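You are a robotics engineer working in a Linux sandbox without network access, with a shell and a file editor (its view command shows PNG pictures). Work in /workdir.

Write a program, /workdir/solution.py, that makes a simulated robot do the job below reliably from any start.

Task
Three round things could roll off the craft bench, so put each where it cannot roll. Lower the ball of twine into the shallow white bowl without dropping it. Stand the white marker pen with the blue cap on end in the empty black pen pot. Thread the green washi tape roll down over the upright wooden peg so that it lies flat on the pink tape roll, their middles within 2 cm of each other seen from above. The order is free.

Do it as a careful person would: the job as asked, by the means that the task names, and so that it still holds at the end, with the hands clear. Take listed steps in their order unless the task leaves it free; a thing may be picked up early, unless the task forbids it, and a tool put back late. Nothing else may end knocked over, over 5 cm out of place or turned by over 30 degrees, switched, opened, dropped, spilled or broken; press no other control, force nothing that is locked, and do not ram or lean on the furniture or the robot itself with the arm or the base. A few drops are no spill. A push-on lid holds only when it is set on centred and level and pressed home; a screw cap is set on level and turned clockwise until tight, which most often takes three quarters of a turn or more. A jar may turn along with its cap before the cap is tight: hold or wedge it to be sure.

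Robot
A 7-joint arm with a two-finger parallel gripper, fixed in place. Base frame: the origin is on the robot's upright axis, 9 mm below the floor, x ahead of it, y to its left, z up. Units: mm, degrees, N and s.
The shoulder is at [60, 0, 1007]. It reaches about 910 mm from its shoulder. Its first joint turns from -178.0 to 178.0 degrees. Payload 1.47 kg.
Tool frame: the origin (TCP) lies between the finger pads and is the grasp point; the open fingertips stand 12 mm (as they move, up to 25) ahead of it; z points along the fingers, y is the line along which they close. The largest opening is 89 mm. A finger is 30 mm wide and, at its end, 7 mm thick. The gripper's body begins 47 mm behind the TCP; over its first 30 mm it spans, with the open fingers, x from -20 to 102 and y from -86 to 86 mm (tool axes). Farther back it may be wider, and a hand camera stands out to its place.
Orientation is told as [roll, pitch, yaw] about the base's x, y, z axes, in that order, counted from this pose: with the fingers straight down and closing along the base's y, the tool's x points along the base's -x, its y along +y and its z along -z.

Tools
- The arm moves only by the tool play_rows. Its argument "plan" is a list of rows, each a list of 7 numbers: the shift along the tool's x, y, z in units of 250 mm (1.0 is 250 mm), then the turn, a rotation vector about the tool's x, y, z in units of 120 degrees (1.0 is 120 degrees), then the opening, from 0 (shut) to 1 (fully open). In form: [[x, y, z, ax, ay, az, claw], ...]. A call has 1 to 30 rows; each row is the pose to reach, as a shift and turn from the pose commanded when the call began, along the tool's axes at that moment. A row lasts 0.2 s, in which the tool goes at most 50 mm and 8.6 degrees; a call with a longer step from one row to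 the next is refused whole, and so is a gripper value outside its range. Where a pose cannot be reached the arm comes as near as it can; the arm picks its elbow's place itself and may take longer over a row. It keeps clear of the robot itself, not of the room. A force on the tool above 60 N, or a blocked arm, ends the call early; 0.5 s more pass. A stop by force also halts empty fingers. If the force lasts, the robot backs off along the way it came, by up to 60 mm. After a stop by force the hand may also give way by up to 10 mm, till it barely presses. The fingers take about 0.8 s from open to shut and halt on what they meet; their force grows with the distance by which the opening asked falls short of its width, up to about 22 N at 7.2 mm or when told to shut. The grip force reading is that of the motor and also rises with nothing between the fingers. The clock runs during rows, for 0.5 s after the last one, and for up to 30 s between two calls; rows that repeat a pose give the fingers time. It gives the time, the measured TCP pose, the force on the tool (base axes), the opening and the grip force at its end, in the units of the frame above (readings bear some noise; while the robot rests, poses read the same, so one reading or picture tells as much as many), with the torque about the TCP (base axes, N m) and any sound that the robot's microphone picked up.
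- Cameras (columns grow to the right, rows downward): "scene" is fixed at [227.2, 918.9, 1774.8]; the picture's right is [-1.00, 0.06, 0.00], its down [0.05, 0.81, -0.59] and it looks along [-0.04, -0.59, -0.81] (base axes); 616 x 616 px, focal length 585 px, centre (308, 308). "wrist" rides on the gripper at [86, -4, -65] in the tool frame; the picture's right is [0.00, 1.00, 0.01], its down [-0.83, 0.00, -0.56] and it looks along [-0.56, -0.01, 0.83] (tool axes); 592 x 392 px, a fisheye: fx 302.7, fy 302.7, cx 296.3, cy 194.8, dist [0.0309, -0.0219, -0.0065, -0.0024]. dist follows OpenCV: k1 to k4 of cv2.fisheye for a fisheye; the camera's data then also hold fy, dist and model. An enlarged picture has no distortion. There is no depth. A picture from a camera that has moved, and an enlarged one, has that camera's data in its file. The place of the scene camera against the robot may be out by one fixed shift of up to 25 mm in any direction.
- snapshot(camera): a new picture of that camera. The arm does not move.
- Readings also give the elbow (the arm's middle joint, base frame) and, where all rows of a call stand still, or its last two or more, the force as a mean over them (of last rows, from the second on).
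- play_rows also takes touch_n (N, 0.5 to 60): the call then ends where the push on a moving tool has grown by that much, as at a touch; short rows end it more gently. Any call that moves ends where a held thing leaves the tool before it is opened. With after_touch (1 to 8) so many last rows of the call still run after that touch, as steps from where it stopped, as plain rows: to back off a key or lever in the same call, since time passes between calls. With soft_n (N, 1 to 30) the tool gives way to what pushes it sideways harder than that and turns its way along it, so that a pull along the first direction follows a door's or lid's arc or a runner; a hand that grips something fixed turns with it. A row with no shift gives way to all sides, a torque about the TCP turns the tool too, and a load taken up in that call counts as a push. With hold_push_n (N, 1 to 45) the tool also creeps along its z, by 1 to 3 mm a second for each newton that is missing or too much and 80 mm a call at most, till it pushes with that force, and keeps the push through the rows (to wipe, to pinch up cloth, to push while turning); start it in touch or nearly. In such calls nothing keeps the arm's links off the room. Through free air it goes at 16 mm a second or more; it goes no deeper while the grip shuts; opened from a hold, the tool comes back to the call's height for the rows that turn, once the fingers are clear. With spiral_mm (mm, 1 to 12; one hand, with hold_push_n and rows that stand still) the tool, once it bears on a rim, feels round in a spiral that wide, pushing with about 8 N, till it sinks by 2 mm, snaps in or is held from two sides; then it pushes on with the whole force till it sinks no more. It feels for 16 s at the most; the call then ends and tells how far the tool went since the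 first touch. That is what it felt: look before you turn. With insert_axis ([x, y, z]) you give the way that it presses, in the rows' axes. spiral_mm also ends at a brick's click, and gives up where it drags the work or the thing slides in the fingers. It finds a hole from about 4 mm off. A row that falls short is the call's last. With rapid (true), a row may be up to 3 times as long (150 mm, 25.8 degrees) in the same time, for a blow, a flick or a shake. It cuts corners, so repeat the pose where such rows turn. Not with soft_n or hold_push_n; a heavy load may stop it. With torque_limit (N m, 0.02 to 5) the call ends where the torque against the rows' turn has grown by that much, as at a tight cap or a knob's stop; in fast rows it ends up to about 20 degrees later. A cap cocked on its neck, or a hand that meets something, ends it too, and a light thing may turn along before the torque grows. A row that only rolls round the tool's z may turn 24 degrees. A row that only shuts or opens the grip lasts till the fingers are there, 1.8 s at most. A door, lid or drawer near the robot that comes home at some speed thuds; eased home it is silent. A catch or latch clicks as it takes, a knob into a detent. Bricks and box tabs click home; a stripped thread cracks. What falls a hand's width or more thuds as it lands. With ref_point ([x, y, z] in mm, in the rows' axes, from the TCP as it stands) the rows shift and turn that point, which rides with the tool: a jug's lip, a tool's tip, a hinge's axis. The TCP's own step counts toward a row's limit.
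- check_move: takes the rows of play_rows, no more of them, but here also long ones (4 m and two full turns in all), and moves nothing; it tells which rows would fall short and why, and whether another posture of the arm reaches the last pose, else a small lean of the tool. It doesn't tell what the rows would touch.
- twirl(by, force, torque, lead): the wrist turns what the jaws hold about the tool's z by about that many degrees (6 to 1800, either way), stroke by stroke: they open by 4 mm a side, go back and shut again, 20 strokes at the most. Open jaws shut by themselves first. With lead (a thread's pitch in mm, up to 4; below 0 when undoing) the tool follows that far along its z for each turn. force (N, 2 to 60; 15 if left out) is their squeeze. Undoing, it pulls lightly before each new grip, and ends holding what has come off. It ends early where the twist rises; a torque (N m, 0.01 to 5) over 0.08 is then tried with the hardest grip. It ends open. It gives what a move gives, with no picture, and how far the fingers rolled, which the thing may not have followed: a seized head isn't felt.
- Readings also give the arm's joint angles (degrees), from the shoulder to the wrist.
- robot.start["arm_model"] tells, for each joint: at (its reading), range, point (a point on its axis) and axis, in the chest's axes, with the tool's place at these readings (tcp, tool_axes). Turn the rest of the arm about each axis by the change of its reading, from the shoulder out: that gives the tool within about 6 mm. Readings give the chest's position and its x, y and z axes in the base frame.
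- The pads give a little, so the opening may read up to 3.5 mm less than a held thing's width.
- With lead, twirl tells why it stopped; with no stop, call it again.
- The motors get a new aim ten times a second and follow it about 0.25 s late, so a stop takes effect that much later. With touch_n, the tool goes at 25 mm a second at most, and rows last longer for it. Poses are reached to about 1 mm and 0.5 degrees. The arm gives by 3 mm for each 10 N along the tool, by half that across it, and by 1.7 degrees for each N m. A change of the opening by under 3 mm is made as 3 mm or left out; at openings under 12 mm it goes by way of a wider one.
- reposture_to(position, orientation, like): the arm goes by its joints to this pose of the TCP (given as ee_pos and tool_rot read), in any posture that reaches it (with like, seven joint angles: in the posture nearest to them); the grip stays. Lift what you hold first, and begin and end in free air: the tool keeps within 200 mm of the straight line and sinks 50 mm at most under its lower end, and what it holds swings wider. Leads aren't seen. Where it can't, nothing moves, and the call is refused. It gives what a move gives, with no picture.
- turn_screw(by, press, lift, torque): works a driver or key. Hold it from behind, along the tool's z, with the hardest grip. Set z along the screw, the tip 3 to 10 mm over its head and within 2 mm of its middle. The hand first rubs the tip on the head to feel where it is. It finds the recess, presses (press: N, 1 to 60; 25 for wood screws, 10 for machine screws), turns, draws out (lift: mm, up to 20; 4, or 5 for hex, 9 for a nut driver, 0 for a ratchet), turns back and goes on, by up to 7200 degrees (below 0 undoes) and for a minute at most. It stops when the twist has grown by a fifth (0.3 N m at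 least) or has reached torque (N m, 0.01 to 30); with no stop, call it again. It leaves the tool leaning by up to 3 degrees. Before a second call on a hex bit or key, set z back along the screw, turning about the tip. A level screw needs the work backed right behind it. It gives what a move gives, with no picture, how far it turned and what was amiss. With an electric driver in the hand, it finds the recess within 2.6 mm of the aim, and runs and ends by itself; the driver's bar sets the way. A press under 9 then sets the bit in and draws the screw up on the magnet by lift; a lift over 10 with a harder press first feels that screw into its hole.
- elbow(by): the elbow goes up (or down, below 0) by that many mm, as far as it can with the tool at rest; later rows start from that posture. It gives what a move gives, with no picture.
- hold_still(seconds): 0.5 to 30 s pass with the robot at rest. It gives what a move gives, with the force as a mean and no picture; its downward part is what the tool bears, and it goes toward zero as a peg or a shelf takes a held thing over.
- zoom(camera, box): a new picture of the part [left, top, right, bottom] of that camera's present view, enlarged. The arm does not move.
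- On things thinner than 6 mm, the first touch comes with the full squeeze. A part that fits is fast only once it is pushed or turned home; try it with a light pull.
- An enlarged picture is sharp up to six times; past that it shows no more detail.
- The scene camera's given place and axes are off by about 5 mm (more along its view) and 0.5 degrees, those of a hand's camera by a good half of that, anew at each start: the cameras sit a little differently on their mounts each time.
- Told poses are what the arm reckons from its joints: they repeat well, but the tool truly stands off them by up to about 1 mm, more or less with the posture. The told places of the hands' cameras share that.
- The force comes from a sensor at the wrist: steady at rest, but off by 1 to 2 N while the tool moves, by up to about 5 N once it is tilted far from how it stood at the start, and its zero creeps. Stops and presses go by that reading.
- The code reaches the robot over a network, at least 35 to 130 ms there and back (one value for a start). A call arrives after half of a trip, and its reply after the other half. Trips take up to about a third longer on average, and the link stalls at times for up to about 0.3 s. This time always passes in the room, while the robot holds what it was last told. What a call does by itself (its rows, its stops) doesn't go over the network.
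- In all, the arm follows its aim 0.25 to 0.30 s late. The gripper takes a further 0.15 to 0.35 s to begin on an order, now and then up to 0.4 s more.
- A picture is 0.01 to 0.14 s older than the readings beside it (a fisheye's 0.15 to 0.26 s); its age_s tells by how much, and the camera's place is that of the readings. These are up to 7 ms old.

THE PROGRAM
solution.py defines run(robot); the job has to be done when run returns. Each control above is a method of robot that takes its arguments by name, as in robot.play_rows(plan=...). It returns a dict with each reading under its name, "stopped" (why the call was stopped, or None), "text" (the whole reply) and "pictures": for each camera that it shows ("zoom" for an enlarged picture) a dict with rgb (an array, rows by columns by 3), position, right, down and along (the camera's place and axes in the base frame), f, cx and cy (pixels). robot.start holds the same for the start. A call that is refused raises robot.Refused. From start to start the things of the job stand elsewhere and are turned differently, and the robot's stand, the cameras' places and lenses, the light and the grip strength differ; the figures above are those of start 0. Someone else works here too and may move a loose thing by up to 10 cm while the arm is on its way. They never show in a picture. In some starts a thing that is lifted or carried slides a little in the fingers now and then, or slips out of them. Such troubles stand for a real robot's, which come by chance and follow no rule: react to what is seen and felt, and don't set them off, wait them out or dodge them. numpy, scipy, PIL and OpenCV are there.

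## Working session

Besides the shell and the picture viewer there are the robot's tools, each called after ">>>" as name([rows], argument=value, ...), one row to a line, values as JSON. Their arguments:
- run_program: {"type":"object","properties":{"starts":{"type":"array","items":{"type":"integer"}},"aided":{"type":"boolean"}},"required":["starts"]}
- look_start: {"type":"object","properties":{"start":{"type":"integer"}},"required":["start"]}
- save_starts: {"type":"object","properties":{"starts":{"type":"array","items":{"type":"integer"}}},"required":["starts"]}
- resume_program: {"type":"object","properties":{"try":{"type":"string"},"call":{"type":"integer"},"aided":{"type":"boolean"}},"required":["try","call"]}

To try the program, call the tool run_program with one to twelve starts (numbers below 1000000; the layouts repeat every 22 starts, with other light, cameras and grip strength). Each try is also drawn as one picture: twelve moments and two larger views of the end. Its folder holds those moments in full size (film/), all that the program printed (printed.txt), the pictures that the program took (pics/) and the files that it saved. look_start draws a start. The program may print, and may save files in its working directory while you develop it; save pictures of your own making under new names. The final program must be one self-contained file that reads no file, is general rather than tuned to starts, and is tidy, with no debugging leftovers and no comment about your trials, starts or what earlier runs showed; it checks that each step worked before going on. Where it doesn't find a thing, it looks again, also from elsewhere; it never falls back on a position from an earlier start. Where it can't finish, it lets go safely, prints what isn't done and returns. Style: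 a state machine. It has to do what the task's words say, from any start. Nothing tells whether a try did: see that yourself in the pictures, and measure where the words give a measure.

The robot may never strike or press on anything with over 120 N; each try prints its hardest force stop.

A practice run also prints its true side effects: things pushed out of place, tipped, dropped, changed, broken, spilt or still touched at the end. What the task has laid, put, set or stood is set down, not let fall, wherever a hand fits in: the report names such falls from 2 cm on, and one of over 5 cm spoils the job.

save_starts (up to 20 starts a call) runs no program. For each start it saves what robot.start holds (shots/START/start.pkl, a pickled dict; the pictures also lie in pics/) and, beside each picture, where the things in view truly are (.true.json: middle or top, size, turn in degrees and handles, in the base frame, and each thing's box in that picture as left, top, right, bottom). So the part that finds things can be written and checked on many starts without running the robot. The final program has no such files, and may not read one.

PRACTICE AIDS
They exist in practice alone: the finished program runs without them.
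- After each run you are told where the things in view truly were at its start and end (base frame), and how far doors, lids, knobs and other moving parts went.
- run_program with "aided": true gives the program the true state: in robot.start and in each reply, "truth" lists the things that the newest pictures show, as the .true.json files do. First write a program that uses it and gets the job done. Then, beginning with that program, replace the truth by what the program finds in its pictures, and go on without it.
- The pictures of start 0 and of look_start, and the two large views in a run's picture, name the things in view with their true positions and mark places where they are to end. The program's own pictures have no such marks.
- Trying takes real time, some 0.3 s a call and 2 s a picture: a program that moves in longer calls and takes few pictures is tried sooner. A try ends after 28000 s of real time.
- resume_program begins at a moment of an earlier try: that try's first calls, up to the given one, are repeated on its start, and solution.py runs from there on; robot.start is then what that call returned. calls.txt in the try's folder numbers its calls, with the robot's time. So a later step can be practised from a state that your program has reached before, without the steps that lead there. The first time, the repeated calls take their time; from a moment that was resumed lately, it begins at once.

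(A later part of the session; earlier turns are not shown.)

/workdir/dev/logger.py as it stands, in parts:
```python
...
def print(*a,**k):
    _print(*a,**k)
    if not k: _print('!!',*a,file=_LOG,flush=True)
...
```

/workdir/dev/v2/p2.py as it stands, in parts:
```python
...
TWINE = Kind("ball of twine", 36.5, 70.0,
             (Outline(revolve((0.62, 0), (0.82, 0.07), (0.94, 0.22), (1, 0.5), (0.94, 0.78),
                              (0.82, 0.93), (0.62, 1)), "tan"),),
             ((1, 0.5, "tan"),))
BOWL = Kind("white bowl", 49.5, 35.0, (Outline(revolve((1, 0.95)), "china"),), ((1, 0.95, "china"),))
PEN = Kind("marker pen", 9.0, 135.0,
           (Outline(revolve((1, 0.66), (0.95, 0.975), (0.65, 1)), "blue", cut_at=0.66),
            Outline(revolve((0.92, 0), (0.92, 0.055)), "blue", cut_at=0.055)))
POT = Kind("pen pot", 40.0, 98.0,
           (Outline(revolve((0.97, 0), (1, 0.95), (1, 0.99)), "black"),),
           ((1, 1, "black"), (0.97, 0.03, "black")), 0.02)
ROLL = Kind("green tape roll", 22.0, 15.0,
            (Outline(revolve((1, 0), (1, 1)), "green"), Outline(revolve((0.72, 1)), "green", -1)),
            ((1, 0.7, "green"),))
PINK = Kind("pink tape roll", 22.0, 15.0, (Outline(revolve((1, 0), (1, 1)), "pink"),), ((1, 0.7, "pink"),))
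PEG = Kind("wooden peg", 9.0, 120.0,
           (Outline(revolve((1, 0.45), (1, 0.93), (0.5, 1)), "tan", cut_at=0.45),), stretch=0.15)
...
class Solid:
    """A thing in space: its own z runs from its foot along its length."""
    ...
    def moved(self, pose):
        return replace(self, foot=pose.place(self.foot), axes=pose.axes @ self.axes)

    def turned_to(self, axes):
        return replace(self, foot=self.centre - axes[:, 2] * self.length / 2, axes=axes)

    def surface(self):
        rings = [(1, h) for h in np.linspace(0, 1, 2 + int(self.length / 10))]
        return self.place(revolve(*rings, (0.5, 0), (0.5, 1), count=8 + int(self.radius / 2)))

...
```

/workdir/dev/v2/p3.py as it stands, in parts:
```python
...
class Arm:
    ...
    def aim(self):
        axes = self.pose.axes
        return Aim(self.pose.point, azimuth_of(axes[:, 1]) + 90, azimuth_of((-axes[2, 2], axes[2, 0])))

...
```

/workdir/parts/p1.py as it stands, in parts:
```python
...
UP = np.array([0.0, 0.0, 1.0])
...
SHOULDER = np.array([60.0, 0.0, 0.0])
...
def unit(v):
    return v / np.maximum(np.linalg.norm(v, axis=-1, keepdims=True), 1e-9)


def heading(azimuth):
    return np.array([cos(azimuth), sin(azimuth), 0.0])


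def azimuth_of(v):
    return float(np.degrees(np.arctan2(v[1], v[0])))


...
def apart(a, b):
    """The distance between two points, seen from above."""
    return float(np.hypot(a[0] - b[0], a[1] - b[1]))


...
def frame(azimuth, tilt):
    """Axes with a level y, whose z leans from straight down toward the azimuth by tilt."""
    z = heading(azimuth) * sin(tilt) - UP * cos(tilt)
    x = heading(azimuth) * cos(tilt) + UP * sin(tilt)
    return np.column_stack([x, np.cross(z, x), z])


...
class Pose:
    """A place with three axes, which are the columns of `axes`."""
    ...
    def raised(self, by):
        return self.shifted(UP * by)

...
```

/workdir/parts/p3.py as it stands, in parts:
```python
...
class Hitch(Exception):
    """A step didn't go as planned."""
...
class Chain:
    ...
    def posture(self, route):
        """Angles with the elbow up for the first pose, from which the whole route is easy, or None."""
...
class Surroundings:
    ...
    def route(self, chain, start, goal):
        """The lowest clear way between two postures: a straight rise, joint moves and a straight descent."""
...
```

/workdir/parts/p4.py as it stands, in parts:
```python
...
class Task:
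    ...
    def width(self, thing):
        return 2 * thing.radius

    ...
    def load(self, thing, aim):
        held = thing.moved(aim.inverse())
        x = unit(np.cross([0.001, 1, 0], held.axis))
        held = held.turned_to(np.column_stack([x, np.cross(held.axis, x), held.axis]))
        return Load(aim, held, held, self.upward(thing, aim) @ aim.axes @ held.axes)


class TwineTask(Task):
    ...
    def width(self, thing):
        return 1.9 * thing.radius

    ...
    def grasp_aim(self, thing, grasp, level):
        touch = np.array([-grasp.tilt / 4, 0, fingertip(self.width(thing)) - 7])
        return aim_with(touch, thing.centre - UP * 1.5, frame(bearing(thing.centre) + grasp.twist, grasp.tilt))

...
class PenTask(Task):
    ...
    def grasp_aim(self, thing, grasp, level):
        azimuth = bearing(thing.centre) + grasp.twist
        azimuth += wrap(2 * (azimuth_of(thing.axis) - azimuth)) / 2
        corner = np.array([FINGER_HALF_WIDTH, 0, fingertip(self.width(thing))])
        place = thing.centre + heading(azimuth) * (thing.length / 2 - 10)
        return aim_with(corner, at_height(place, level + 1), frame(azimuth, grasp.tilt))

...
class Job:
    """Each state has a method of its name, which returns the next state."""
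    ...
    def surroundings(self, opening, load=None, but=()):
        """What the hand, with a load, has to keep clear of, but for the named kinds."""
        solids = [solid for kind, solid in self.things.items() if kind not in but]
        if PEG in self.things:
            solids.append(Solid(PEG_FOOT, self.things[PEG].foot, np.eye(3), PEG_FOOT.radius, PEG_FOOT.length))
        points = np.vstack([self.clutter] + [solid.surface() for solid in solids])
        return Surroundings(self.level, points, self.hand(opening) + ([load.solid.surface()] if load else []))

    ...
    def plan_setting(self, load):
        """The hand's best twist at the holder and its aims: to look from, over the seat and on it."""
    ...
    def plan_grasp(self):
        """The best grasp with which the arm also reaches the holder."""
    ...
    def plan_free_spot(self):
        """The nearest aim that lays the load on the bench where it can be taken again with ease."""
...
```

```bash
cd /workdir && cat > dev/plan.py <<'E'
import sys,re,pickle,glob,time,os
os.environ['OMP_NUM_THREADS']='1'; os.environ['OPENBLAS_NUM_THREADS']='1'
exec(''.join(open(f).read() for f in sorted(glob.glob('/workdir/parts/p*.py'))))
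np.set_printoptions(precision=0,suppress=True,linewidth=250)
KINDS={k.name:k for k in (TWINE,BOWL,ROLL,PEG,PEN,POT)}
def layout(n):
    f=sorted(glob.glob(f'/workdir/runs/00[789]_start{n}/log.txt')+glob.glob(f'/workdir/runs/011_start{n}/log.txt'))[-1]; T={}
    for l in open(f):
        m=re.match(r'\s+locate (.*) \1 c\[(.*?)\] ax\[(.*?)\] r(\S+) l(\S+)',l)
        if m and (KINDS[m[1]] not in T or KINDS[m[1]] in(BOWL,)):
            c,ax=np.array(m[2].split(),float),unit(np.array(m[3].split(),float)); k=KINDS[m[1]]
            T[k]=Solid(k,c-ax*float(m[5])/2,np.eye(3) if ax[2]>.7 else frame(azimuth_of(ax),90),float(m[4]),float(m[5]),1)
        if l.startswith('level'): lev=float(l.split()[1])
    T[PINK]=Solid(PINK,T[PEG].foot+UP*11.5,np.eye(3),T[ROLL].radius,T[ROLL].length)
    return T,lev
class R: start=pickle.load(open('/workdir/runs/017_start8/start.pkl','rb')); Refused=KeyError
def one(a):
    n,seed=a; T,lev=layout(n); j=Job(R); j.level=lev; j.things=dict(T); j.bench_spots=[s.centre for s in T.values()]; rng=np.random.default_rng(seed*100+n); out=[]
    for task in j.tasks:
        j.task=task; t0=time.time()
        if seed:
            for k in [(task.kind,task.kind,task.holder)[seed%3]]:
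                if k is PEG: continue
                for _ in range(50):
                    s=j.things[k].moved(Pose(heading(rng.uniform(0,360))*rng.uniform(50,100),np.eye(3)))
                    if k is PEN: s=s.turned_to(frame(rng.uniform(0,360),90))
                    o=np.vstack([x.surface() for kk,x in j.things.items() if kk is not k])
                    if cKDTree(o[:,:2]).query(s.surface()[:,:2])[0].min()>18 and apart(s.centre,SHOULDER)>375: j.things[k]=s; break
        th=j.things[task.kind]; head=f'{task.kind.name[:4]} r{apart(th.centre,SHOULDER):.0f}>{apart(j.things[task.holder].centre,SHOULDER):.0f}'
        try:
            j.tasks=list(j.tasks); g=j.plan_grasp(); aim=task.grasp_aim(th,g,lev); ld=task.load(th,aim); ch=j.arm.chain
            q=ch.posture([aim.raised(task.hover),aim]); j.things.pop(task.kind); head+=f' g{g.twist:.0f}/{g.tilt}'
            if not g.final:
                j.load=ld; j.arm.reading=dict(R.start,opening=task.width(th)); a2=j.plan_free_spot(); j.load=None; head+=f' aside {apart(a2.point,aim.point):.0f}'
                j.things[task.kind]=th=ld.solid.moved(a2); g=j.plan_grasp(); aim=task.grasp_aim(th,g,lev); ld=task.load(th,aim); q=ch.posture([aim.raised(task.hover),aim]); j.things.pop(task.kind); head+=f' g{g.twist:.0f}/{g.tilt}'
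                if not g.final: raise Hitch('still')
            tw,aims=j.plan_setting(ld); q2=ch.posture(aims); w=j.surroundings(task.width(th),ld).route(ch,q,q2)
            out.append(head+f' s{tw} w{w[0]},{len(w[1])},{w[2]}'+(f' {q2.astype(int)[[1,3,4,5]].tolist()}' if task.kind is PEN else ''))
            j.things[task.kind]=ld.solid.moved(aims[2])
        except Hitch as h: out.append(head+' FAIL '+str(h)); j.things[task.kind]=th
        if time.time()-t0>4: out[-1]+=' %.0fs'%(time.time()-t0)
    return f'{n}.{seed} '+' | '.join(out)
if __name__=='__main__':
    from multiprocessing import Pool
    seeds=eval(sys.argv[1])
    with Pool(os.cpu_count()) as p:
        for l in p.imap(one,[(n,s) for s in seeds for n in range(22)]): print(l)
E
nproc; time python3 dev/plan.py [0]
```

```text
2
0.0 ball r405>520 g0/3 s0 w0,1,0 | gree r566>613 g0/46 s0 w0,1,0 | mark r469>744 g-160/-24 s0 w0,1,0 [7, 120, 0, -13]
1.0 ball r512>633 g0/3 s0 w0,1,0 | gree r616>659 g0/46 s0 w0,1,0 | mark r543>708 g2/-15 s0 w40,1,40 [8, 133, 0, -36]
2.0 ball r478>640 g0/3 s0 w0,1,0 | gree r579>647 g0/46 s0 w0,1,0 | mark r425>698 g-60/-24 s0 w40,1,40 [2, 132, 0, -21]
3.0 ball r528>558 g0/3 s0 w0,1,0 | gree r495>632 g0/46 s0 w0,1,0 | mark r548>751 g-20/-15 s0 w40,2,40 [16, 123, 0, -35]
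4.0 ball r622>634 g0/3 s0 w0,1,0 | gree r506>624 g0/46 s0 w0,1,0 | mark r472>618 g-21/-24 s0 w40,1,40 [-13, 147, 0, -20]
5.0 ball r479>572 g0/3 s0 w0,1,0 | gree r549>613 g-15/46 s0 w0,1,0 | mark r455>684 g-52/-24 s-15 w40,2,0 [18, 136, 39, -45]
6.0 ball r527>506 g20/3 s0 w0,1,0 | gree r616>664 g0/46 s0 w0,1,0 | mark r582>740 g91/-24 s0 w0,1,40 [8, 122, 0, -17]
7.0 ball r459>622 g0/3 s0 w0,1,0 | gree r470>622 g-15/46 s0 w0,1,0 | mark r456>608 g160/-24 s-30 w0,1,0 [-11, 145, -105, 39]
8.0 ball r492>443 g0/3 s0 w0,1,0 | gree r574>606 g0/46 s45 w0,1,0 | mark r403>447 g-92/-15 s-30 w150,1,40 [-37, 154, -94, 46]
9.0 ball r508>668 g0/3 s0 w0,1,0 | gree r659>641 g0/46 s0 w0,1,0 | mark r541>809 g14/-24 s0 w40,2,40 [30, 110, 0, -27]
10.0 ball r462>532 g-20/3 s0 w0,1,0 | gree r487>599 g30/46 s0 w0,1,0 | mark r508>711 g99/-24 s0 w0,1,40 [19, 133, 0, -38]
11.0 ball r609>676 g0/3 s0 w0,1,0 | gree r529>664 g0/46 s0 w0,1,0 | mark r425>734 g-79/-24 s0 w40,1,90 [14, 127, 0, -27]
12.0 ball r598>627 g0/3 s0 w0,1,0 | gree r598>615 g0/46 s0 w0,1,40 | mark r468>726 g-80/-24 s0 w40,1,90 [20, 129, 0, -36]
13.0 ball r555>642 g0/3 s0 w0,1,0 | gree r726>655 g0/12 aside 214 g15/46 s0 w0,1,0 | mark r533>622 g-51/-24 s-30 w0,1,0 [-7, 142, -107, 39]
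14.0 ball r613>690 g0/3 s0 w0,1,0 | gree r499>596 g-15/46 s0 w0,1,0 | mark r443>536 g-91/-24 s-30 w0,1,40 [-27, 158, -99, 41]
15.0 ball r578>469 g0/3 s0 w0,1,0 | gree r376>578 g-15/46 s0 w0,1,0 | mark r463>647 g-126/-24 s0 w0,1,90 [-5, 143, 0, -23]
16.0 ball r628>586 g0/3 s0 w0,1,0 | gree r541>627 g0/46 s0 w0,1,0 | mark r492>579 g142/-24 s-30 w0,1,0 [-13, 150, -108, 41]
17.0 ball r496>738 g0/16 s0 w0,1,0 | gree r579>675 g0/46 s0 w0,1,0 | mark r536>727 g118/-24 s0 w0,1,0 [7, 126, 0, -19]
18.0 ball r635>658 g0/3 s0 w0,1,0 | gree r465>668 g30/46 s0 w0,1,0 | mark r539>813 g-164/-24 s0 w0,1,40 [32, 108, 0, -27]
19.0 ball r548>659 g0/3 s0 w0,1,0 | gree r539>672 g0/46 s0 w0,1,0 | mark r674>731 g-85/-15 s0 w0,2,40 [6, 130, -4, -31]
20.0 ball r568>700 g0/3 s0 w0,1,0 | gree r654>652 g0/46 s0 w0,1,0 | mark r545>688 g-145/-24 s-30 w0,1,40 [8, 130, -113, 40]
21.0 ball r482>637 g-40/3 s0 w0,1,0 | gree r467>623 g-30/46 s0 w0,1,0 | mark r471>541 g144/-24 s-30 w0,1,0 [-23, 158, -103, 42]
real	0m7.673s
user	0m12.028s
sys	0m0.146s
```

```bash
cd /workdir && time python3 dev/plan.py "range(1,16)" > /tmp/plan.txt; grep -c . /tmp/plan.txt; tr '|' '\n' < /tmp/plan.txt | grep -c aside;  grep "FAIL\| [0-9]*s\b" /tmp/plan.txt | sed -E 's/ball r[^|F]*\|//' | cut -c1-200; grep -o "mark r[0-9>]* g[-0-9]*/[-0-9]*" /tmp/plan.txt | sed 's/.*\///' | sort | uniq -c
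```

```text
330
10
5.1  gree r623>613 g0/46 s0 w0,1,0 | mark r460>684 g-103/-24 s-15 w0,2,40 [18, 136, 39, -45]
7.1  gree r431>622 g-30/46 s0 w0,1,0 | mark r423>608 g97/-24 s-30 w0,1,0 [-11, 145, -105, 39]
8.1  gree r641>606 g0/46 s45 w0,1,0 | mark r414>447 g5/-24 s-30 w40,1,40 [-38, 150, -78, 41]
13.1  gree r806>655 g45/46 s0 w0,2,40 | mark r494>622 g121/-24 s-30 w0,1,0 [-7, 142, -107, 39]
14.1  gree r417>596 g30/46 s0 w0,1,0 | mark r432>536 g-102/-24 s-30 w0,1,40 [-27, 158, -99, 41]
16.1  gree r564>627 g15/46 s0 w0,1,0 | mark r436>579 g56/-24 s-30 w0,1,0 [-13, 150, -108, 41]
20.1  gree r708>652 g0/46 s0 w40,1,40 | mark r470>688 g150/-24 s-30 w0,1,0 [8, 130, -113, 40]
21.1  gree r432>623 g-30/46 s0 w0,1,0 | mark r405>541 g80/-24 s-30 w0,1,0 [-23, 158, -103, 42]
5.2  gree r549>613 g-15/46 s0 w0,1,0 | mark r455>629 g-52/-24 s-30 w0,1,0 [-4, 141, -110, 40]
7.2  gree r470>622 g-15/46 s0 w0,1,0 | mark r456>568 g160/-24 s-30 w0,1,0 [-19, 152, -103, 40]
13.2  gree r726>655 g0/12 aside 214 g15/46 s0 w0,1,0 | mark r533>641 g-51/-24 s-30 w0,1,0 [-4, 139, -108, 39]
14.2  gree r499>596 g-15/46 s0 w0,1,0 | mark r443>536 g-91/-24 s-30 w0,1,40 [-27, 158, -100, 41]
16.2  gree r541>627 g0/46 s0 w0,1,0 | mark r492>640 g142/-24 s-30 w0,1,0 [-2, 139, -110, 39]
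17.2  gree r579>675 g0/46 s0 w0,1,0 | mark r536>645 g118/-24 s0 w0,1,0 [-7, 143, 0, -21]
20.2  gree r654>652 g0/46 s0 w0,1,0 | mark r545>661 g-145/-24 s-30 w0,1,40 [4, 135, -113, 41]
21.2  gree r467>623 g-30/46 s0 w0,1,0 | mark r471>500 g-36/-24 s-30 w0,2,40 [-12, 148, -107, 40]
4.3  gree r539>624 g30/46 s0 w90,1,0 | mark r558>618 FAIL there is no clear way to take the marker pen
5.3  gree r627>613 g0/46 s0 w0,1,0 | mark r477>684 g-10/-24 s-15 w150,2,0 [18, 136, 39, -45]
7.3  gree r521>622 g0/46 s0 w0,1,0 | mark r520>608 g-75/-24 s-30 w0,1,40 [-11, 145, -105, 39]
8.3  gree r610>606 g0/46 s45 w0,1,0 | mark r414>447 g63/-24 s-30 w40,1,40 [-38, 150, -78, 41]
13.3  gree r664>655 g105/12 aside 163 g45/46 s0 w90,1,0 | mark r617>622 g141/-24 s-30 w0,1,0 [-7, 142, -107, 39]
14.3  gree r539>596 g0/46 s0 w0,1,0 | mark r452>536 g84/-24 s-30 w0,1,0 [-27, 158, -99, 41]
16.3  gree r560>627 g15/46 s0 w0,1,0 | mark r582>579 g-85/-24 s-30 w0,1,0 [-13, 150, -108, 41]
20.3  gree r723>652 g0/46 s0 w0,1,40 | mark r555>688 g168/-24 s-30 w0,1,0 [8, 130, -113, 40]
21.3  gree r435>623 g60/46 s0 w0,1,40 | mark r419>541 g164/-24 s-30 w0,1,0 [-23, 158, -103, 42]
5.4  gree r469>613 g-30/46 s0 w0,1,0 | mark r384>684 g9/-24 s-15 w40,1,40 [18, 136, 39, -45]
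7.4  gree r505>622 g60/46 s0 w40,1,40 | mark r516>608 g-171/-24 s-30 w0,1,0 [-11, 145, -105, 39]
8.4  gree r481>606 g0/46 s45 w0,1,0 | mark r469>447 g31/-24 s-30 w0,1,40 [-38, 150, -78, 41]
13.4  gree r764>655 g-60/46 s0 w0,2,40 | mark r598>622 g-170/-24 s-30 w90,1,0 [-7, 142, -107, 39]
14.4  gree r503>596 g0/46 s0 w0,1,0 | mark r381>536 g-15/-24 s-30 w0,1,0 [-27, 158, -99, 41]
16.4  gree r615>627 g-60/12 aside 80 g0/46 s0 w0,1,0 | mark r581>579 g119/-24 s-30 w0,1,0 [-13, 150, -108, 41]
20.4  gree r707>652 g0/46 s0 w0,1,0 | mark r459>688 g-34/-24 s-30 w0,1,0 [8, 130, -113, 40]
21.4  gree r540>623 g-45/46 s0 w0,1,0 | mark r512>541 g-108/-24 s-30 w0,1,40 [-23, 158, -103, 42]
3.5  gree r495>632 g0/46 s0 w0,1,0 | mark r548>680 g-20/-15 s-30 w0,1,0 [-6, 130, -106, 41]
7.5  gree r470>622 g-15/46 s0 w0,1,0 | mark r456>559 g160/-24 s-30 w0,1,0 [-21, 154, -102, 40]
11.5  gree r529>664 g0/46 s0 w0,1,0 | mark r425>818 g-79/-24 s0 w0,1,150 [27, 107, 0, -20]
14.5  gree r499>596 g-15/46 s0 w0,1,0 | mark r443>604 g-91/-24 s-30 w40,1,0 [-12, 145, -104, 39]
16.5  gree r541>627 g0/46 s0 w0,1,0 | mark r492>603 g142/-24 s-30 w0,1,0 [-9, 146, -109, 40]
21.5  gree r467>623 g-30/46 s0 w0,1,0 | mark r471>548 g144/-24 s-30 w0,1,0 [-22, 156, -104, 42]
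5.6  gree r473>613 g60/46 s0 w0,1,40 | mark r494>684 g65/-24 s-15 w40,1,40 [18, 136, 39, -45]
7.6  gree r494>622 g60/46 s0 w40,1,40 | mark r502>608 g136/-24 s-30 w0,1,0 [-11, 145, -105, 39]
8.6  gree r641>606 g0/46 s45 w0,1,0 | mark r484>447 g-47/-24 s-30 w0,2,0 [-38, 150, -78, 41]
13.6  gree r736>655 g15/12 aside 154 g15/46 s0 w0,1,0 | mark r537>622 g-38/-24 s-30 w0,1,0 [-7, 142, -107, 39]
14.6  gree r539>596 g0/46 s0 w0,1,0 | mark r393>536 g-117/-24 s-30 w0,1,40 [-27, 158, -99, 41]
15.6  gree r380>578 g-15/46 s0 w0,1,0 | mark r446>647 g49/-15 s-30 w90,1,0 [-12, 137, -106, 43]
16.6  gree r501>627 g-15/46 s0 w0,1,0 | mark r503>579 g-132/-24 s-30 w0,1,40 [-13, 150, -108, 41]
20.6  gree r595>652 g0/46 s0 w0,1,0 | mark r543>688 g173/-24 s-30 w0,1,0 [8, 130, -113, 40]
21.6  gree r529>623 g0/46 s0 w0,1,0 | mark r436>541 g144/-24 s-30 w0,1,0 [-23, 158, -103, 42]
4.7  gree r415>624 g-75/46 s0 w0,1,40 | mark r468>618 g-11/-15 s-30 w90,1,0 [-19, 141, -103, 43]
5.7  gree r493>613 g60/46 s0 w0,1,40 | mark r543>684 g-106/-24 s-15 w90,2,40 [18, 136, 39, -45]
7.7  gree r451>622 g-30/46 s0 w0,1,0 | mark r488>608 g-134/-24 s-30 w0,1,40 [-11, 145, -105, 39]
8.7  gree r528>606 g0/46 s45 w0,1,0 | mark r390>447 g-14/-24 s-30 w0,1,90 [-38, 150, -78, 41]
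13.7  gree r716>655 FAIL there is no clear way to take the green tape roll | mark r473>622 g-107/-24 s-30 w0,1,40 [-7, 142, -107, 39]
14.7  gree r575>596 g0/46 s0 w0,1,0 | mark r486>536 g146/-24 s-30 w0,1,0 [-27, 158, -99, 41]
16.7  gree r460>627 g-30/46 s0 w0,1,0 | mark r488>579 g47/-24 s-30 w0,1,0 [-13, 150, -108, 41]
20.7  gree r645>652 g0/46 s0 w0,1,40 | mark r493>688 g158/-24 s-30 w0,1,0 [8, 130, -113, 40]
21.7  gree r422>623 g-30/46 s0 w0,1,0 | mark r568>541 FAIL there is no clear way to take the marker pen
7.8  gree r470>622 g-15/46 s0 w0,1,0 | mark r456>640 g160/-24 s-30 w0,1,0 [-5, 138, -106, 38]
8.8  gree r574>606 g0/46 s45 w0,1,0 | mark r403>381 FAIL there is no clear way to take the marker pen
12.8  gree r598>615 g0/46 s0 w0,1,40 | mark r468>645 g-80/-24 s-30 w40,1,0 [-3, 138, -108, 38]
13.8  gree r726>655 g0/12 aside 214 g15/46 s0 w0,1,0 | mark r533>676 g-51/-24 s-15 w40,2,90 [15, 138, 41, -44]
14.8  gree r499>596 g-15/46 s0 w0,1,0 | mark r443>491 g-91/-24 s-30 w40,1,90 [-16, 149, -103, 40]
16.8  gree r541>627 g0/46 s0 w0,1,0 | mark r492>608 g142/-24 s-30 w0,1,0 [-8, 145, -109, 40]
17.8 ball r496>825 FAIL there is no clear way to take the ball of twine 22s | gree r579>675 g15/46 s0 w0,1,0 | mark r536>691 g118/-24 s0 w0,1,0 [0, 134, 0, -20]
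20.8  gree r654>652 g0/46 s0 w0,1,0 | mark r545>678 g-145/-24 s-30 w0,1,40 [7, 132, -113, 40]
21.8  gree r467>623 g-30/46 s0 w0,1,0 | mark r471>476 g144/-24 s-30 w40,2,40 [-17, 152, -105, 41]
4.9  gree r491>624 g0/46 s0 w0,1,0 | mark r466>618 g25/-15 s-30 w90,1,0 [-19, 141, -103, 43]
5.9  gree r584>613 g15/46 s0 w0,1,0 | mark r458>684 g-3/-24 s-15 w40,1,40 [18, 136, 39, -45]
7.9  gree r418>622 g-30/46 s0 w0,1,0 | mark r437>608 g140/-24 s-30 w0,1,0 [-11, 145, -105, 39]
8.9  gree r527>606 g0/46 s45 w0,1,0 | mark r436>447 g88/-24 s-30 w40,1,40 [-38, 150, -78, 41]
13.9  gree r797>655 g45/46 s0 w0,2,40 | mark r482>622 g144/-24 s-30 w0,1,0 [-7, 142, -107, 39]
14.9  gree r501>596 g0/46 s0 w0,1,0 | mark r418>536 g-39/-24 s-30 w0,1,0 [-27, 158, -99, 41]
16.9  gree r466>627 g45/46 s0 w0,1,0 | mark r516>579 g158/-24 s-30 w0,1,0 [-13, 150, -108, 41]
20.9  gree r603>652 g0/46 s0 w0,1,0 | mark r498>688 g177/-24 s-30 w0,1,0 [8, 130, -113, 40]
21.9  gree r517>623 g0/46 s0 w0,1,0 | mark r455>541 g-164/-24 s-30 w0,1,0 [-23, 158, -103, 42]
5.10  gree r592>613 g30/46 s0 w0,1,0 | mark r426>684 g17/-24 s-15 w40,2,0 [18, 136, 39, -45]
7.10  gree r411>622 g-60/46 s0 w0,1,40 | mark r518>608 g-35/-24 s-30 w0,1,0 [-11, 145, -105, 39]
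8.10  gree r641>606 g0/46 s45 w0,1,0 | mark r411>447 g-164/-15 s-30 w90,2,40 [-37, 154, -94, 46]
13.10  gree r702>655 g90/12 aside 162 g0/46 s0 w0,1,0 | mark r593>622 g-110/-24 s-30 w0,1,40 [-7, 142, -107, 39]
14.10  gree r533>596 g0/46 s0 w0,1,0 | mark r406>536 g-116/-24 s-30 w0,1,40 [-27, 158, -99, 41]
16.10  gree r584>627 g15/46 s0 w40,1,0 | mark r479>579 g-76/-24 s-30 w0,1,40 [-13, 150, -108, 41]
20.10  gree r737>652 g0/46 s0 w0,1,0 | mark r616>688 g135/-24 s-30 w0,1,0 [8, 130, -113, 40]
21.10  gree r564>623 g0/46 s0 w0,1,0 | mark r392>541 g85/-24 s-30 w0,1,0 [-23, 158, -103, 42]
8.11  gree r574>606 g0/46 s45 w0,1,0 | mark r403>397 FAIL there is no clear way to take the marker pen
13.11  gree r726>655 g0/12 aside 214 g15/46 s0 w0,1,0 | mark r533>605 g-51/-24 s-30 w0,1,0 [-10, 145, -107, 40]
14.11  gree r499>596 g-15/46 s0 w0,1,0 | mark r443>518 g-91/-24 s-30 w0,1,40 [-32, 162, -97, 42]
15.11  gree r376>578 g-15/46 s0 w0,1,0 | mark r463>553 g-126/-15 s-30 w40,1,0 [-32, 154, -99, 46]
16.11  gree r541>627 g0/46 s0 w0,1,0 | mark r492>554 g142/-24 s-30 w0,1,0 [-18, 155, -106, 42]
20.11  gree r654>652 g0/46 s0 w0,1,0 | mark r545>635 g-145/-24 s-30 w0,1,40 [0, 140, -113, 41]
21.11  gree r467>623 g-30/46 s0 w0,1,0 | mark r471>536 g144/-24 s-30 w0,1,0 [-24, 159, -103, 42]
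5.12  gree r517>613 g0/46 s0 w0,1,0 | mark r426>684 g-32/-24 s-15 w0,2,40 [18, 136, 39, -45]
7.12  gree r527>622 g60/46 s0 w40,1,40 | mark r472>608 g-111/-24 s-30 w0,1,40 [-11, 145, -105, 39]
8.12  gree r539>606 g0/46 s45 w0,1,0 | mark r466>447 g-108/-15 s-30 w90,2,0 [-37, 154, -94, 46]
10.12  gree r415>599 g-30/46 s0 w0,1,40 | mark r578>711 FAIL there is no clear way to take the marker pen
13.12  gree r669>655 g-75/12 aside 156 g45/46 s0 w90,1,0 | mark r592>622 g120/-6 s-30 w40,1,0 [0, 147, -123, 63]
14.12  gree r441>596 g45/46 s0 w0,1,0 | mark r386>536 g-13/-24 s-30 w0,1,0 [-27, 158, -99, 41]
16.12  gree r480>627 g-30/46 s0 w0,1,0 | mark r531>579 g16/-24 s-30 w0,1,0 [-13, 150, -108, 41]
17.12  gree r656>675 g0/46 s0 w0,1,0 | mark r495>727 g155/-24 s0 w0,1,0 [7, 126, 0, -19]
20.12  gree r705>652 g0/46 s0 w0,1,0 | mark r572>688 g159/-24 s-30 w0,1,0 [8, 130, -113, 40]
21.12  gree r566>623 g0/46 s0 w0,1,0 | mark r531>541 g-108/-24 s-30 w40,1,0 [-23, 158, -103, 42]
5.13  gree r590>613 g15/46 s0 w0,1,0 | mark r482>684 g-160/-24 s-15 w0,1,0 [18, 136, 39, -45]
7.13  gree r468>622 g-15/46 s0 w0,1,0 | mark r421>608 g-150/-24 s-30 w0,1,0 [-11, 145, -105, 39]
8.13  gree r671>606 g0/46 s45 w0,1,0 | mark r486>447 g152/-24 s-30 w40,1,40 [-38, 150, -78, 41]
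13.13  gree r768>655 g-60/46 s0 w40,1,40 | mark r616>622 g146/-24 s-30 w0,1,0 [-7, 142, -107, 39]
14.13  gree r504>596 g0/46 s0 w0,1,0 | mark r397>536 g-128/-24 s-30 w0,1,40 [-27, 158, -99, 41]
16.13  gree r491>627 g-30/46 s0 w0,1,0 | mark r532>579 g34/-24 s-30 w0,1,0 [-13, 150, -108, 41]
20.13  gree r626>652 g0/46 s0 w0,1,0 | mark r599>688 g-73/-24 s-30 w40,1,0 [8, 130, -113, 40]
21.13  gree r474>623 g60/46 s0 w0,1,40 | mark r415>541 g-16/-24 s-30 w40,1,0 [-23, 158, -103, 42]
5.14  gree r549>613 g-15/46 s0 w0,1,0 | mark r455>680 g-52/-24 s-30 w0,1,40 [4, 131, -110, 38]
7.14  gree r470>622 g-15/46 s0 w0,1,0 | mark r456>573 g160/-24 s-30 w0,1,0 [-18, 151, -103, 40]
8.14  gree r574>606 g0/46 s45 w0,1,0 | mark r403>462 FAIL there is no clear way to take the marker pen
10.14  gree r487>599 g30/46 s0 w0,1,0 | mark r508>648 g99/-24 s-30 w0,1,0 [-2, 137, -108, 39]
11.14  gree r529>664 g0/46 s0 w0,1,0 | mark r425>746 g-79/-24 s-30 w40,1,0 [20, 103, 91, -46]
13.14  gree r726>655 g0/12 aside 214 g15/46 s0 w0,1,0 | mark r533>554 g-51/-24 s-30 w0,1,0 [-21, 155, -104, 41]
14.14  gree r499>596 g-15/46 s0 w0,1,0 | mark r443>480 g-91/-24 s-30 w0,2,90 [-19, 151, -102, 40]
16.14  gree r541>627 g0/46 s0 w0,1,0 | mark r492>604 g142/-24 s-30 w0,1,0 [-9, 146, -109, 40]
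17.14  gree r579>675 g0/46 s0 w0,1,0 | mark r536>790 g118/-24 s0 w0,1,0 [17, 111, 0, -15]
19.14  gree r539>672 g0/46 s0 w0,1,0 | mark r674>637 g-85/-15 s-30 w0,1,0 [-14, 138, -105, 43]
20.14  gree r654>652 g0/46 s0 w0,1,0 | mark r545>689 g-145/-24 s-30 w0,1,40 [8, 130, -113, 40]
21.14  gree r467>623 g-30/46 s0 w0,1,0 | mark r471>615 g144/-24 s-30 w0,1,0 [-8, 144, -108, 40]
5.15  gree r498>613 g-15/46 s0 w0,1,0 | mark r481>684 g-129/-24 s-15 w0,1,0 [18, 136, 39, -45]
7.15  gree r385>622 g-45/46 s0 w0,1,0 | mark r390>608 g3/-24 s-30 w0,1,0 [-11, 145, -105, 39]
8.15  gree r603>606 g0/46 s45 w0,1,0 | mark r378>447 g-35/-24 s-30 w0,2,40 [-38, 150, -78, 41]
13.15  gree r782>655 g-15/46 s0 w40,1,40 | mark r568>622 g-107/-24 s-30 w0,1,40 [-7, 142, -107, 39]
14.15  gree r543>596 g0/46 s0 w0,1,0 | mark r392>536 g-30/-24 s-30 w0,1,0 [-27, 158, -99, 41]
16.15  gree r519>627 g0/46 s0 w0,1,0 | mark r489>579 g-165/-24 s-30 w0,1,0 [-13, 150, -108, 41]
20.15  gree r634>652 g30/46 s0 w90,1,0 | mark r598>688 g-136/-24 s-30 w40,1,0 [8, 130, -113, 40]
21.15  gree r526>623 g0/46 s0 w0,1,0 | mark r417>541 g-105/-24 s-30 w0,1,40 [-23, 158, -103, 42]
     29 -15
    294 -24
      1 -6
real	2m2.739s
user	4m0.604s
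sys	0m0.532s
```

```bash
cd /workdir && cat build.sh && wc -l parts/*.py && cat parts/p1.py
```

```text
#!/bin/bash
# ./build.sh [dev]: joins parts/p*.py into solution.py; with dev, appends the logger
cd /workdir; cat parts/p?.py > solution.py; [ "$1" = dev ] && cat dev/logger.py >> solution.py; python3 -m py_compile solution.py && wc -l solution.py
  171 parts/p1.py
  426 parts/p2.py
  254 parts/p3.py
  590 parts/p4.py
 1441 total
"""Put the twine in the bowl, the marker in the pen pot and the green tape roll on the peg.

Things are found and measured by fitting their outlines in enlarged pictures of the hand camera.
A state machine then takes each thing, carries it, sets it down by touch and checks the result.
Lengths are in mm and angles in degrees.
"""
from collections import Counter
from copy import copy
from dataclasses import dataclass, replace
from enum import Enum, auto
from itertools import product

import cv2
import numpy as np
from scipy import ndimage
from scipy.optimize import least_squares
from scipy.spatial import ConvexHull, cKDTree
from scipy.spatial.transform import Rotation

# ---------------------------------------------------------------- geometry

UP = np.array([0.0, 0.0, 1.0])
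TOOL_DOWN = np.diag([-1.0, 1.0, -1.0])
SHOULDER = np.array([60.0, 0.0, 0.0])
REACH = (280.0, 950.0)
FULL_OPENING = 89.0
FINGER_HALF_WIDTH = 15.0


def sin(degrees):
    return np.sin(np.radians(degrees))


def cos(degrees):
    return np.cos(np.radians(degrees))


def wrap(degrees):
    return (degrees + 180.0) % 360.0 - 180.0


def unit(v):
    return v / np.maximum(np.linalg.norm(v, axis=-1, keepdims=True), 1e-9)


def heading(azimuth):
    return np.array([cos(azimuth), sin(azimuth), 0.0])


def azimuth_of(v):
    return float(np.degrees(np.arctan2(v[1], v[0])))


def bearing(point):
    """The direction in which a point lies from the shoulder."""
    return azimuth_of(point - SHOULDER)


def apart(a, b):
    """The distance between two points, seen from above."""
    return float(np.hypot(a[0] - b[0], a[1] - b[1]))


def at_height(point, z):
    return np.array([point[0], point[1], z], float)


def turn(vector):
    return Rotation.from_rotvec(vector, degrees=True).as_matrix()


def frame(azimuth, tilt):
    """Axes with a level y, whose z leans from straight down toward the azimuth by tilt."""
    z = heading(azimuth) * sin(tilt) - UP * cos(tilt)
    x = heading(azimuth) * cos(tilt) + UP * sin(tilt)
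    return np.column_stack([x, np.cross(z, x), z])


@dataclass(frozen=True, eq=False)
class Pose:
    """A place with three axes, which are the columns of `axes`."""
    point: np.ndarray
    axes: np.ndarray

    @property
    def ahead(self):
        """The level direction of its x; for the tool, that is the camera's side."""
        return heading(azimuth_of(self.axes[:, 0]))

    def place(self, points):
        return self.point + points @ self.axes.T

    def then(self, other):
        return Pose(self.place(other.point), self.axes @ other.axes)

    def inverse(self):
        return Pose(-self.point @ self.axes, self.axes.T)

    def shifted(self, by):
        return Pose(self.point + by, self.axes)

    def raised(self, by):
        return self.shifted(UP * by)

    def swung(self, by):
        """Shifted, and turned as far as the arm swings about the shoulder with that shift."""
        return Pose(self.point + by, turn(UP * (bearing(self.point + by) - bearing(self.point))) @ self.axes)

    def way_to(self, other):
        """The shift and the rotation vector, in its own axes, that lead to another pose."""
        way = self.inverse().then(other)
        return way.point, Rotation.from_matrix(way.axes).as_rotvec(degrees=True)

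    def is_near(self, other, distance, angle):
        shift, twist = self.way_to(other)
        return np.linalg.norm(shift) < distance and np.linalg.norm(twist) < angle


def aim_with(tool_point, place, axes):
    """The tool pose that brings a point which rides with the tool to a place."""
    return Pose(place - axes @ tool_point, axes)


def steps_along(route, stride, swing=6.0):
    """Poses at most a stride and a swing apart that lead in straight lines through the route."""
    steps = []
    for a, b in zip(route, route[1:]):
        shift, twist = a.way_to(b)
        count = int(np.ceil(max(np.linalg.norm(shift) / stride, np.linalg.norm(twist) / swing, 1)))
        steps += [a.then(Pose(shift * t, turn(twist * t))) for t in np.arange(1, count + 1) / count]
    return steps


def revolve(*profile, count=40):
    """Points on rings about z, one ring for each (radius, height)."""
    a = np.arange(count) * 360.0 / count
    return np.vstack([np.column_stack([r * cos(a), r * sin(a), np.full(count, float(h))])
                      for r, h in profile])


def corners(xs, ys, zs):
    return np.array(list(product(xs, ys, zs)), float)


def fingertip(opening):
    """How far the fingertips stand ahead of the TCP; they swing on parallel links."""
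    return float(np.sqrt(54.7 ** 2 - (opening / 2 - 9.5) ** 2) - 30.0)


def jaw_parts(opening):
    """Convex pieces of the two fingers and their links, in tool axes."""
    y, z = opening / 2, fingertip(opening)
    plate = corners((-16, 16), (y, y + 7), (z - 40, z))
    back = corners((-8, 8), (y + 5, y + 14), (z - 50, z - 8))
    outline = [(y + 2, z - 42), (y + 17, z - 42), (y + 42, z - 78), (y + 40, z - 86), (16, -52)]
    links = np.array([(x, a, b) for x in (-13, 13) for a, b in outline])
    return [part * [1, side, 1] for side in (-1, 1) for part in (plate, back, links)]


def wrist_parts(mount):
    """Convex pieces of the gripper's body, its camera and the wrist, in tool axes."""
    camera = mount.place(corners((-15, 15), (-15, 15), (-32, 0)))
    return [np.vstack([corners((-24, 24), (-52, 52), [-47]), corners((-38, 38), (-52, 52), [-160])]),
            corners((-57, -30), (-18, 18), (-126, -84)),
            np.vstack([camera, corners([30], (-6, 6), (-135, -118))]),
            revolve((45, -160), (55, -195), (115, -215), (122, -290), count=12)]


PALM = corners((-26, 26), (-52, 52), (-80, -47))
```

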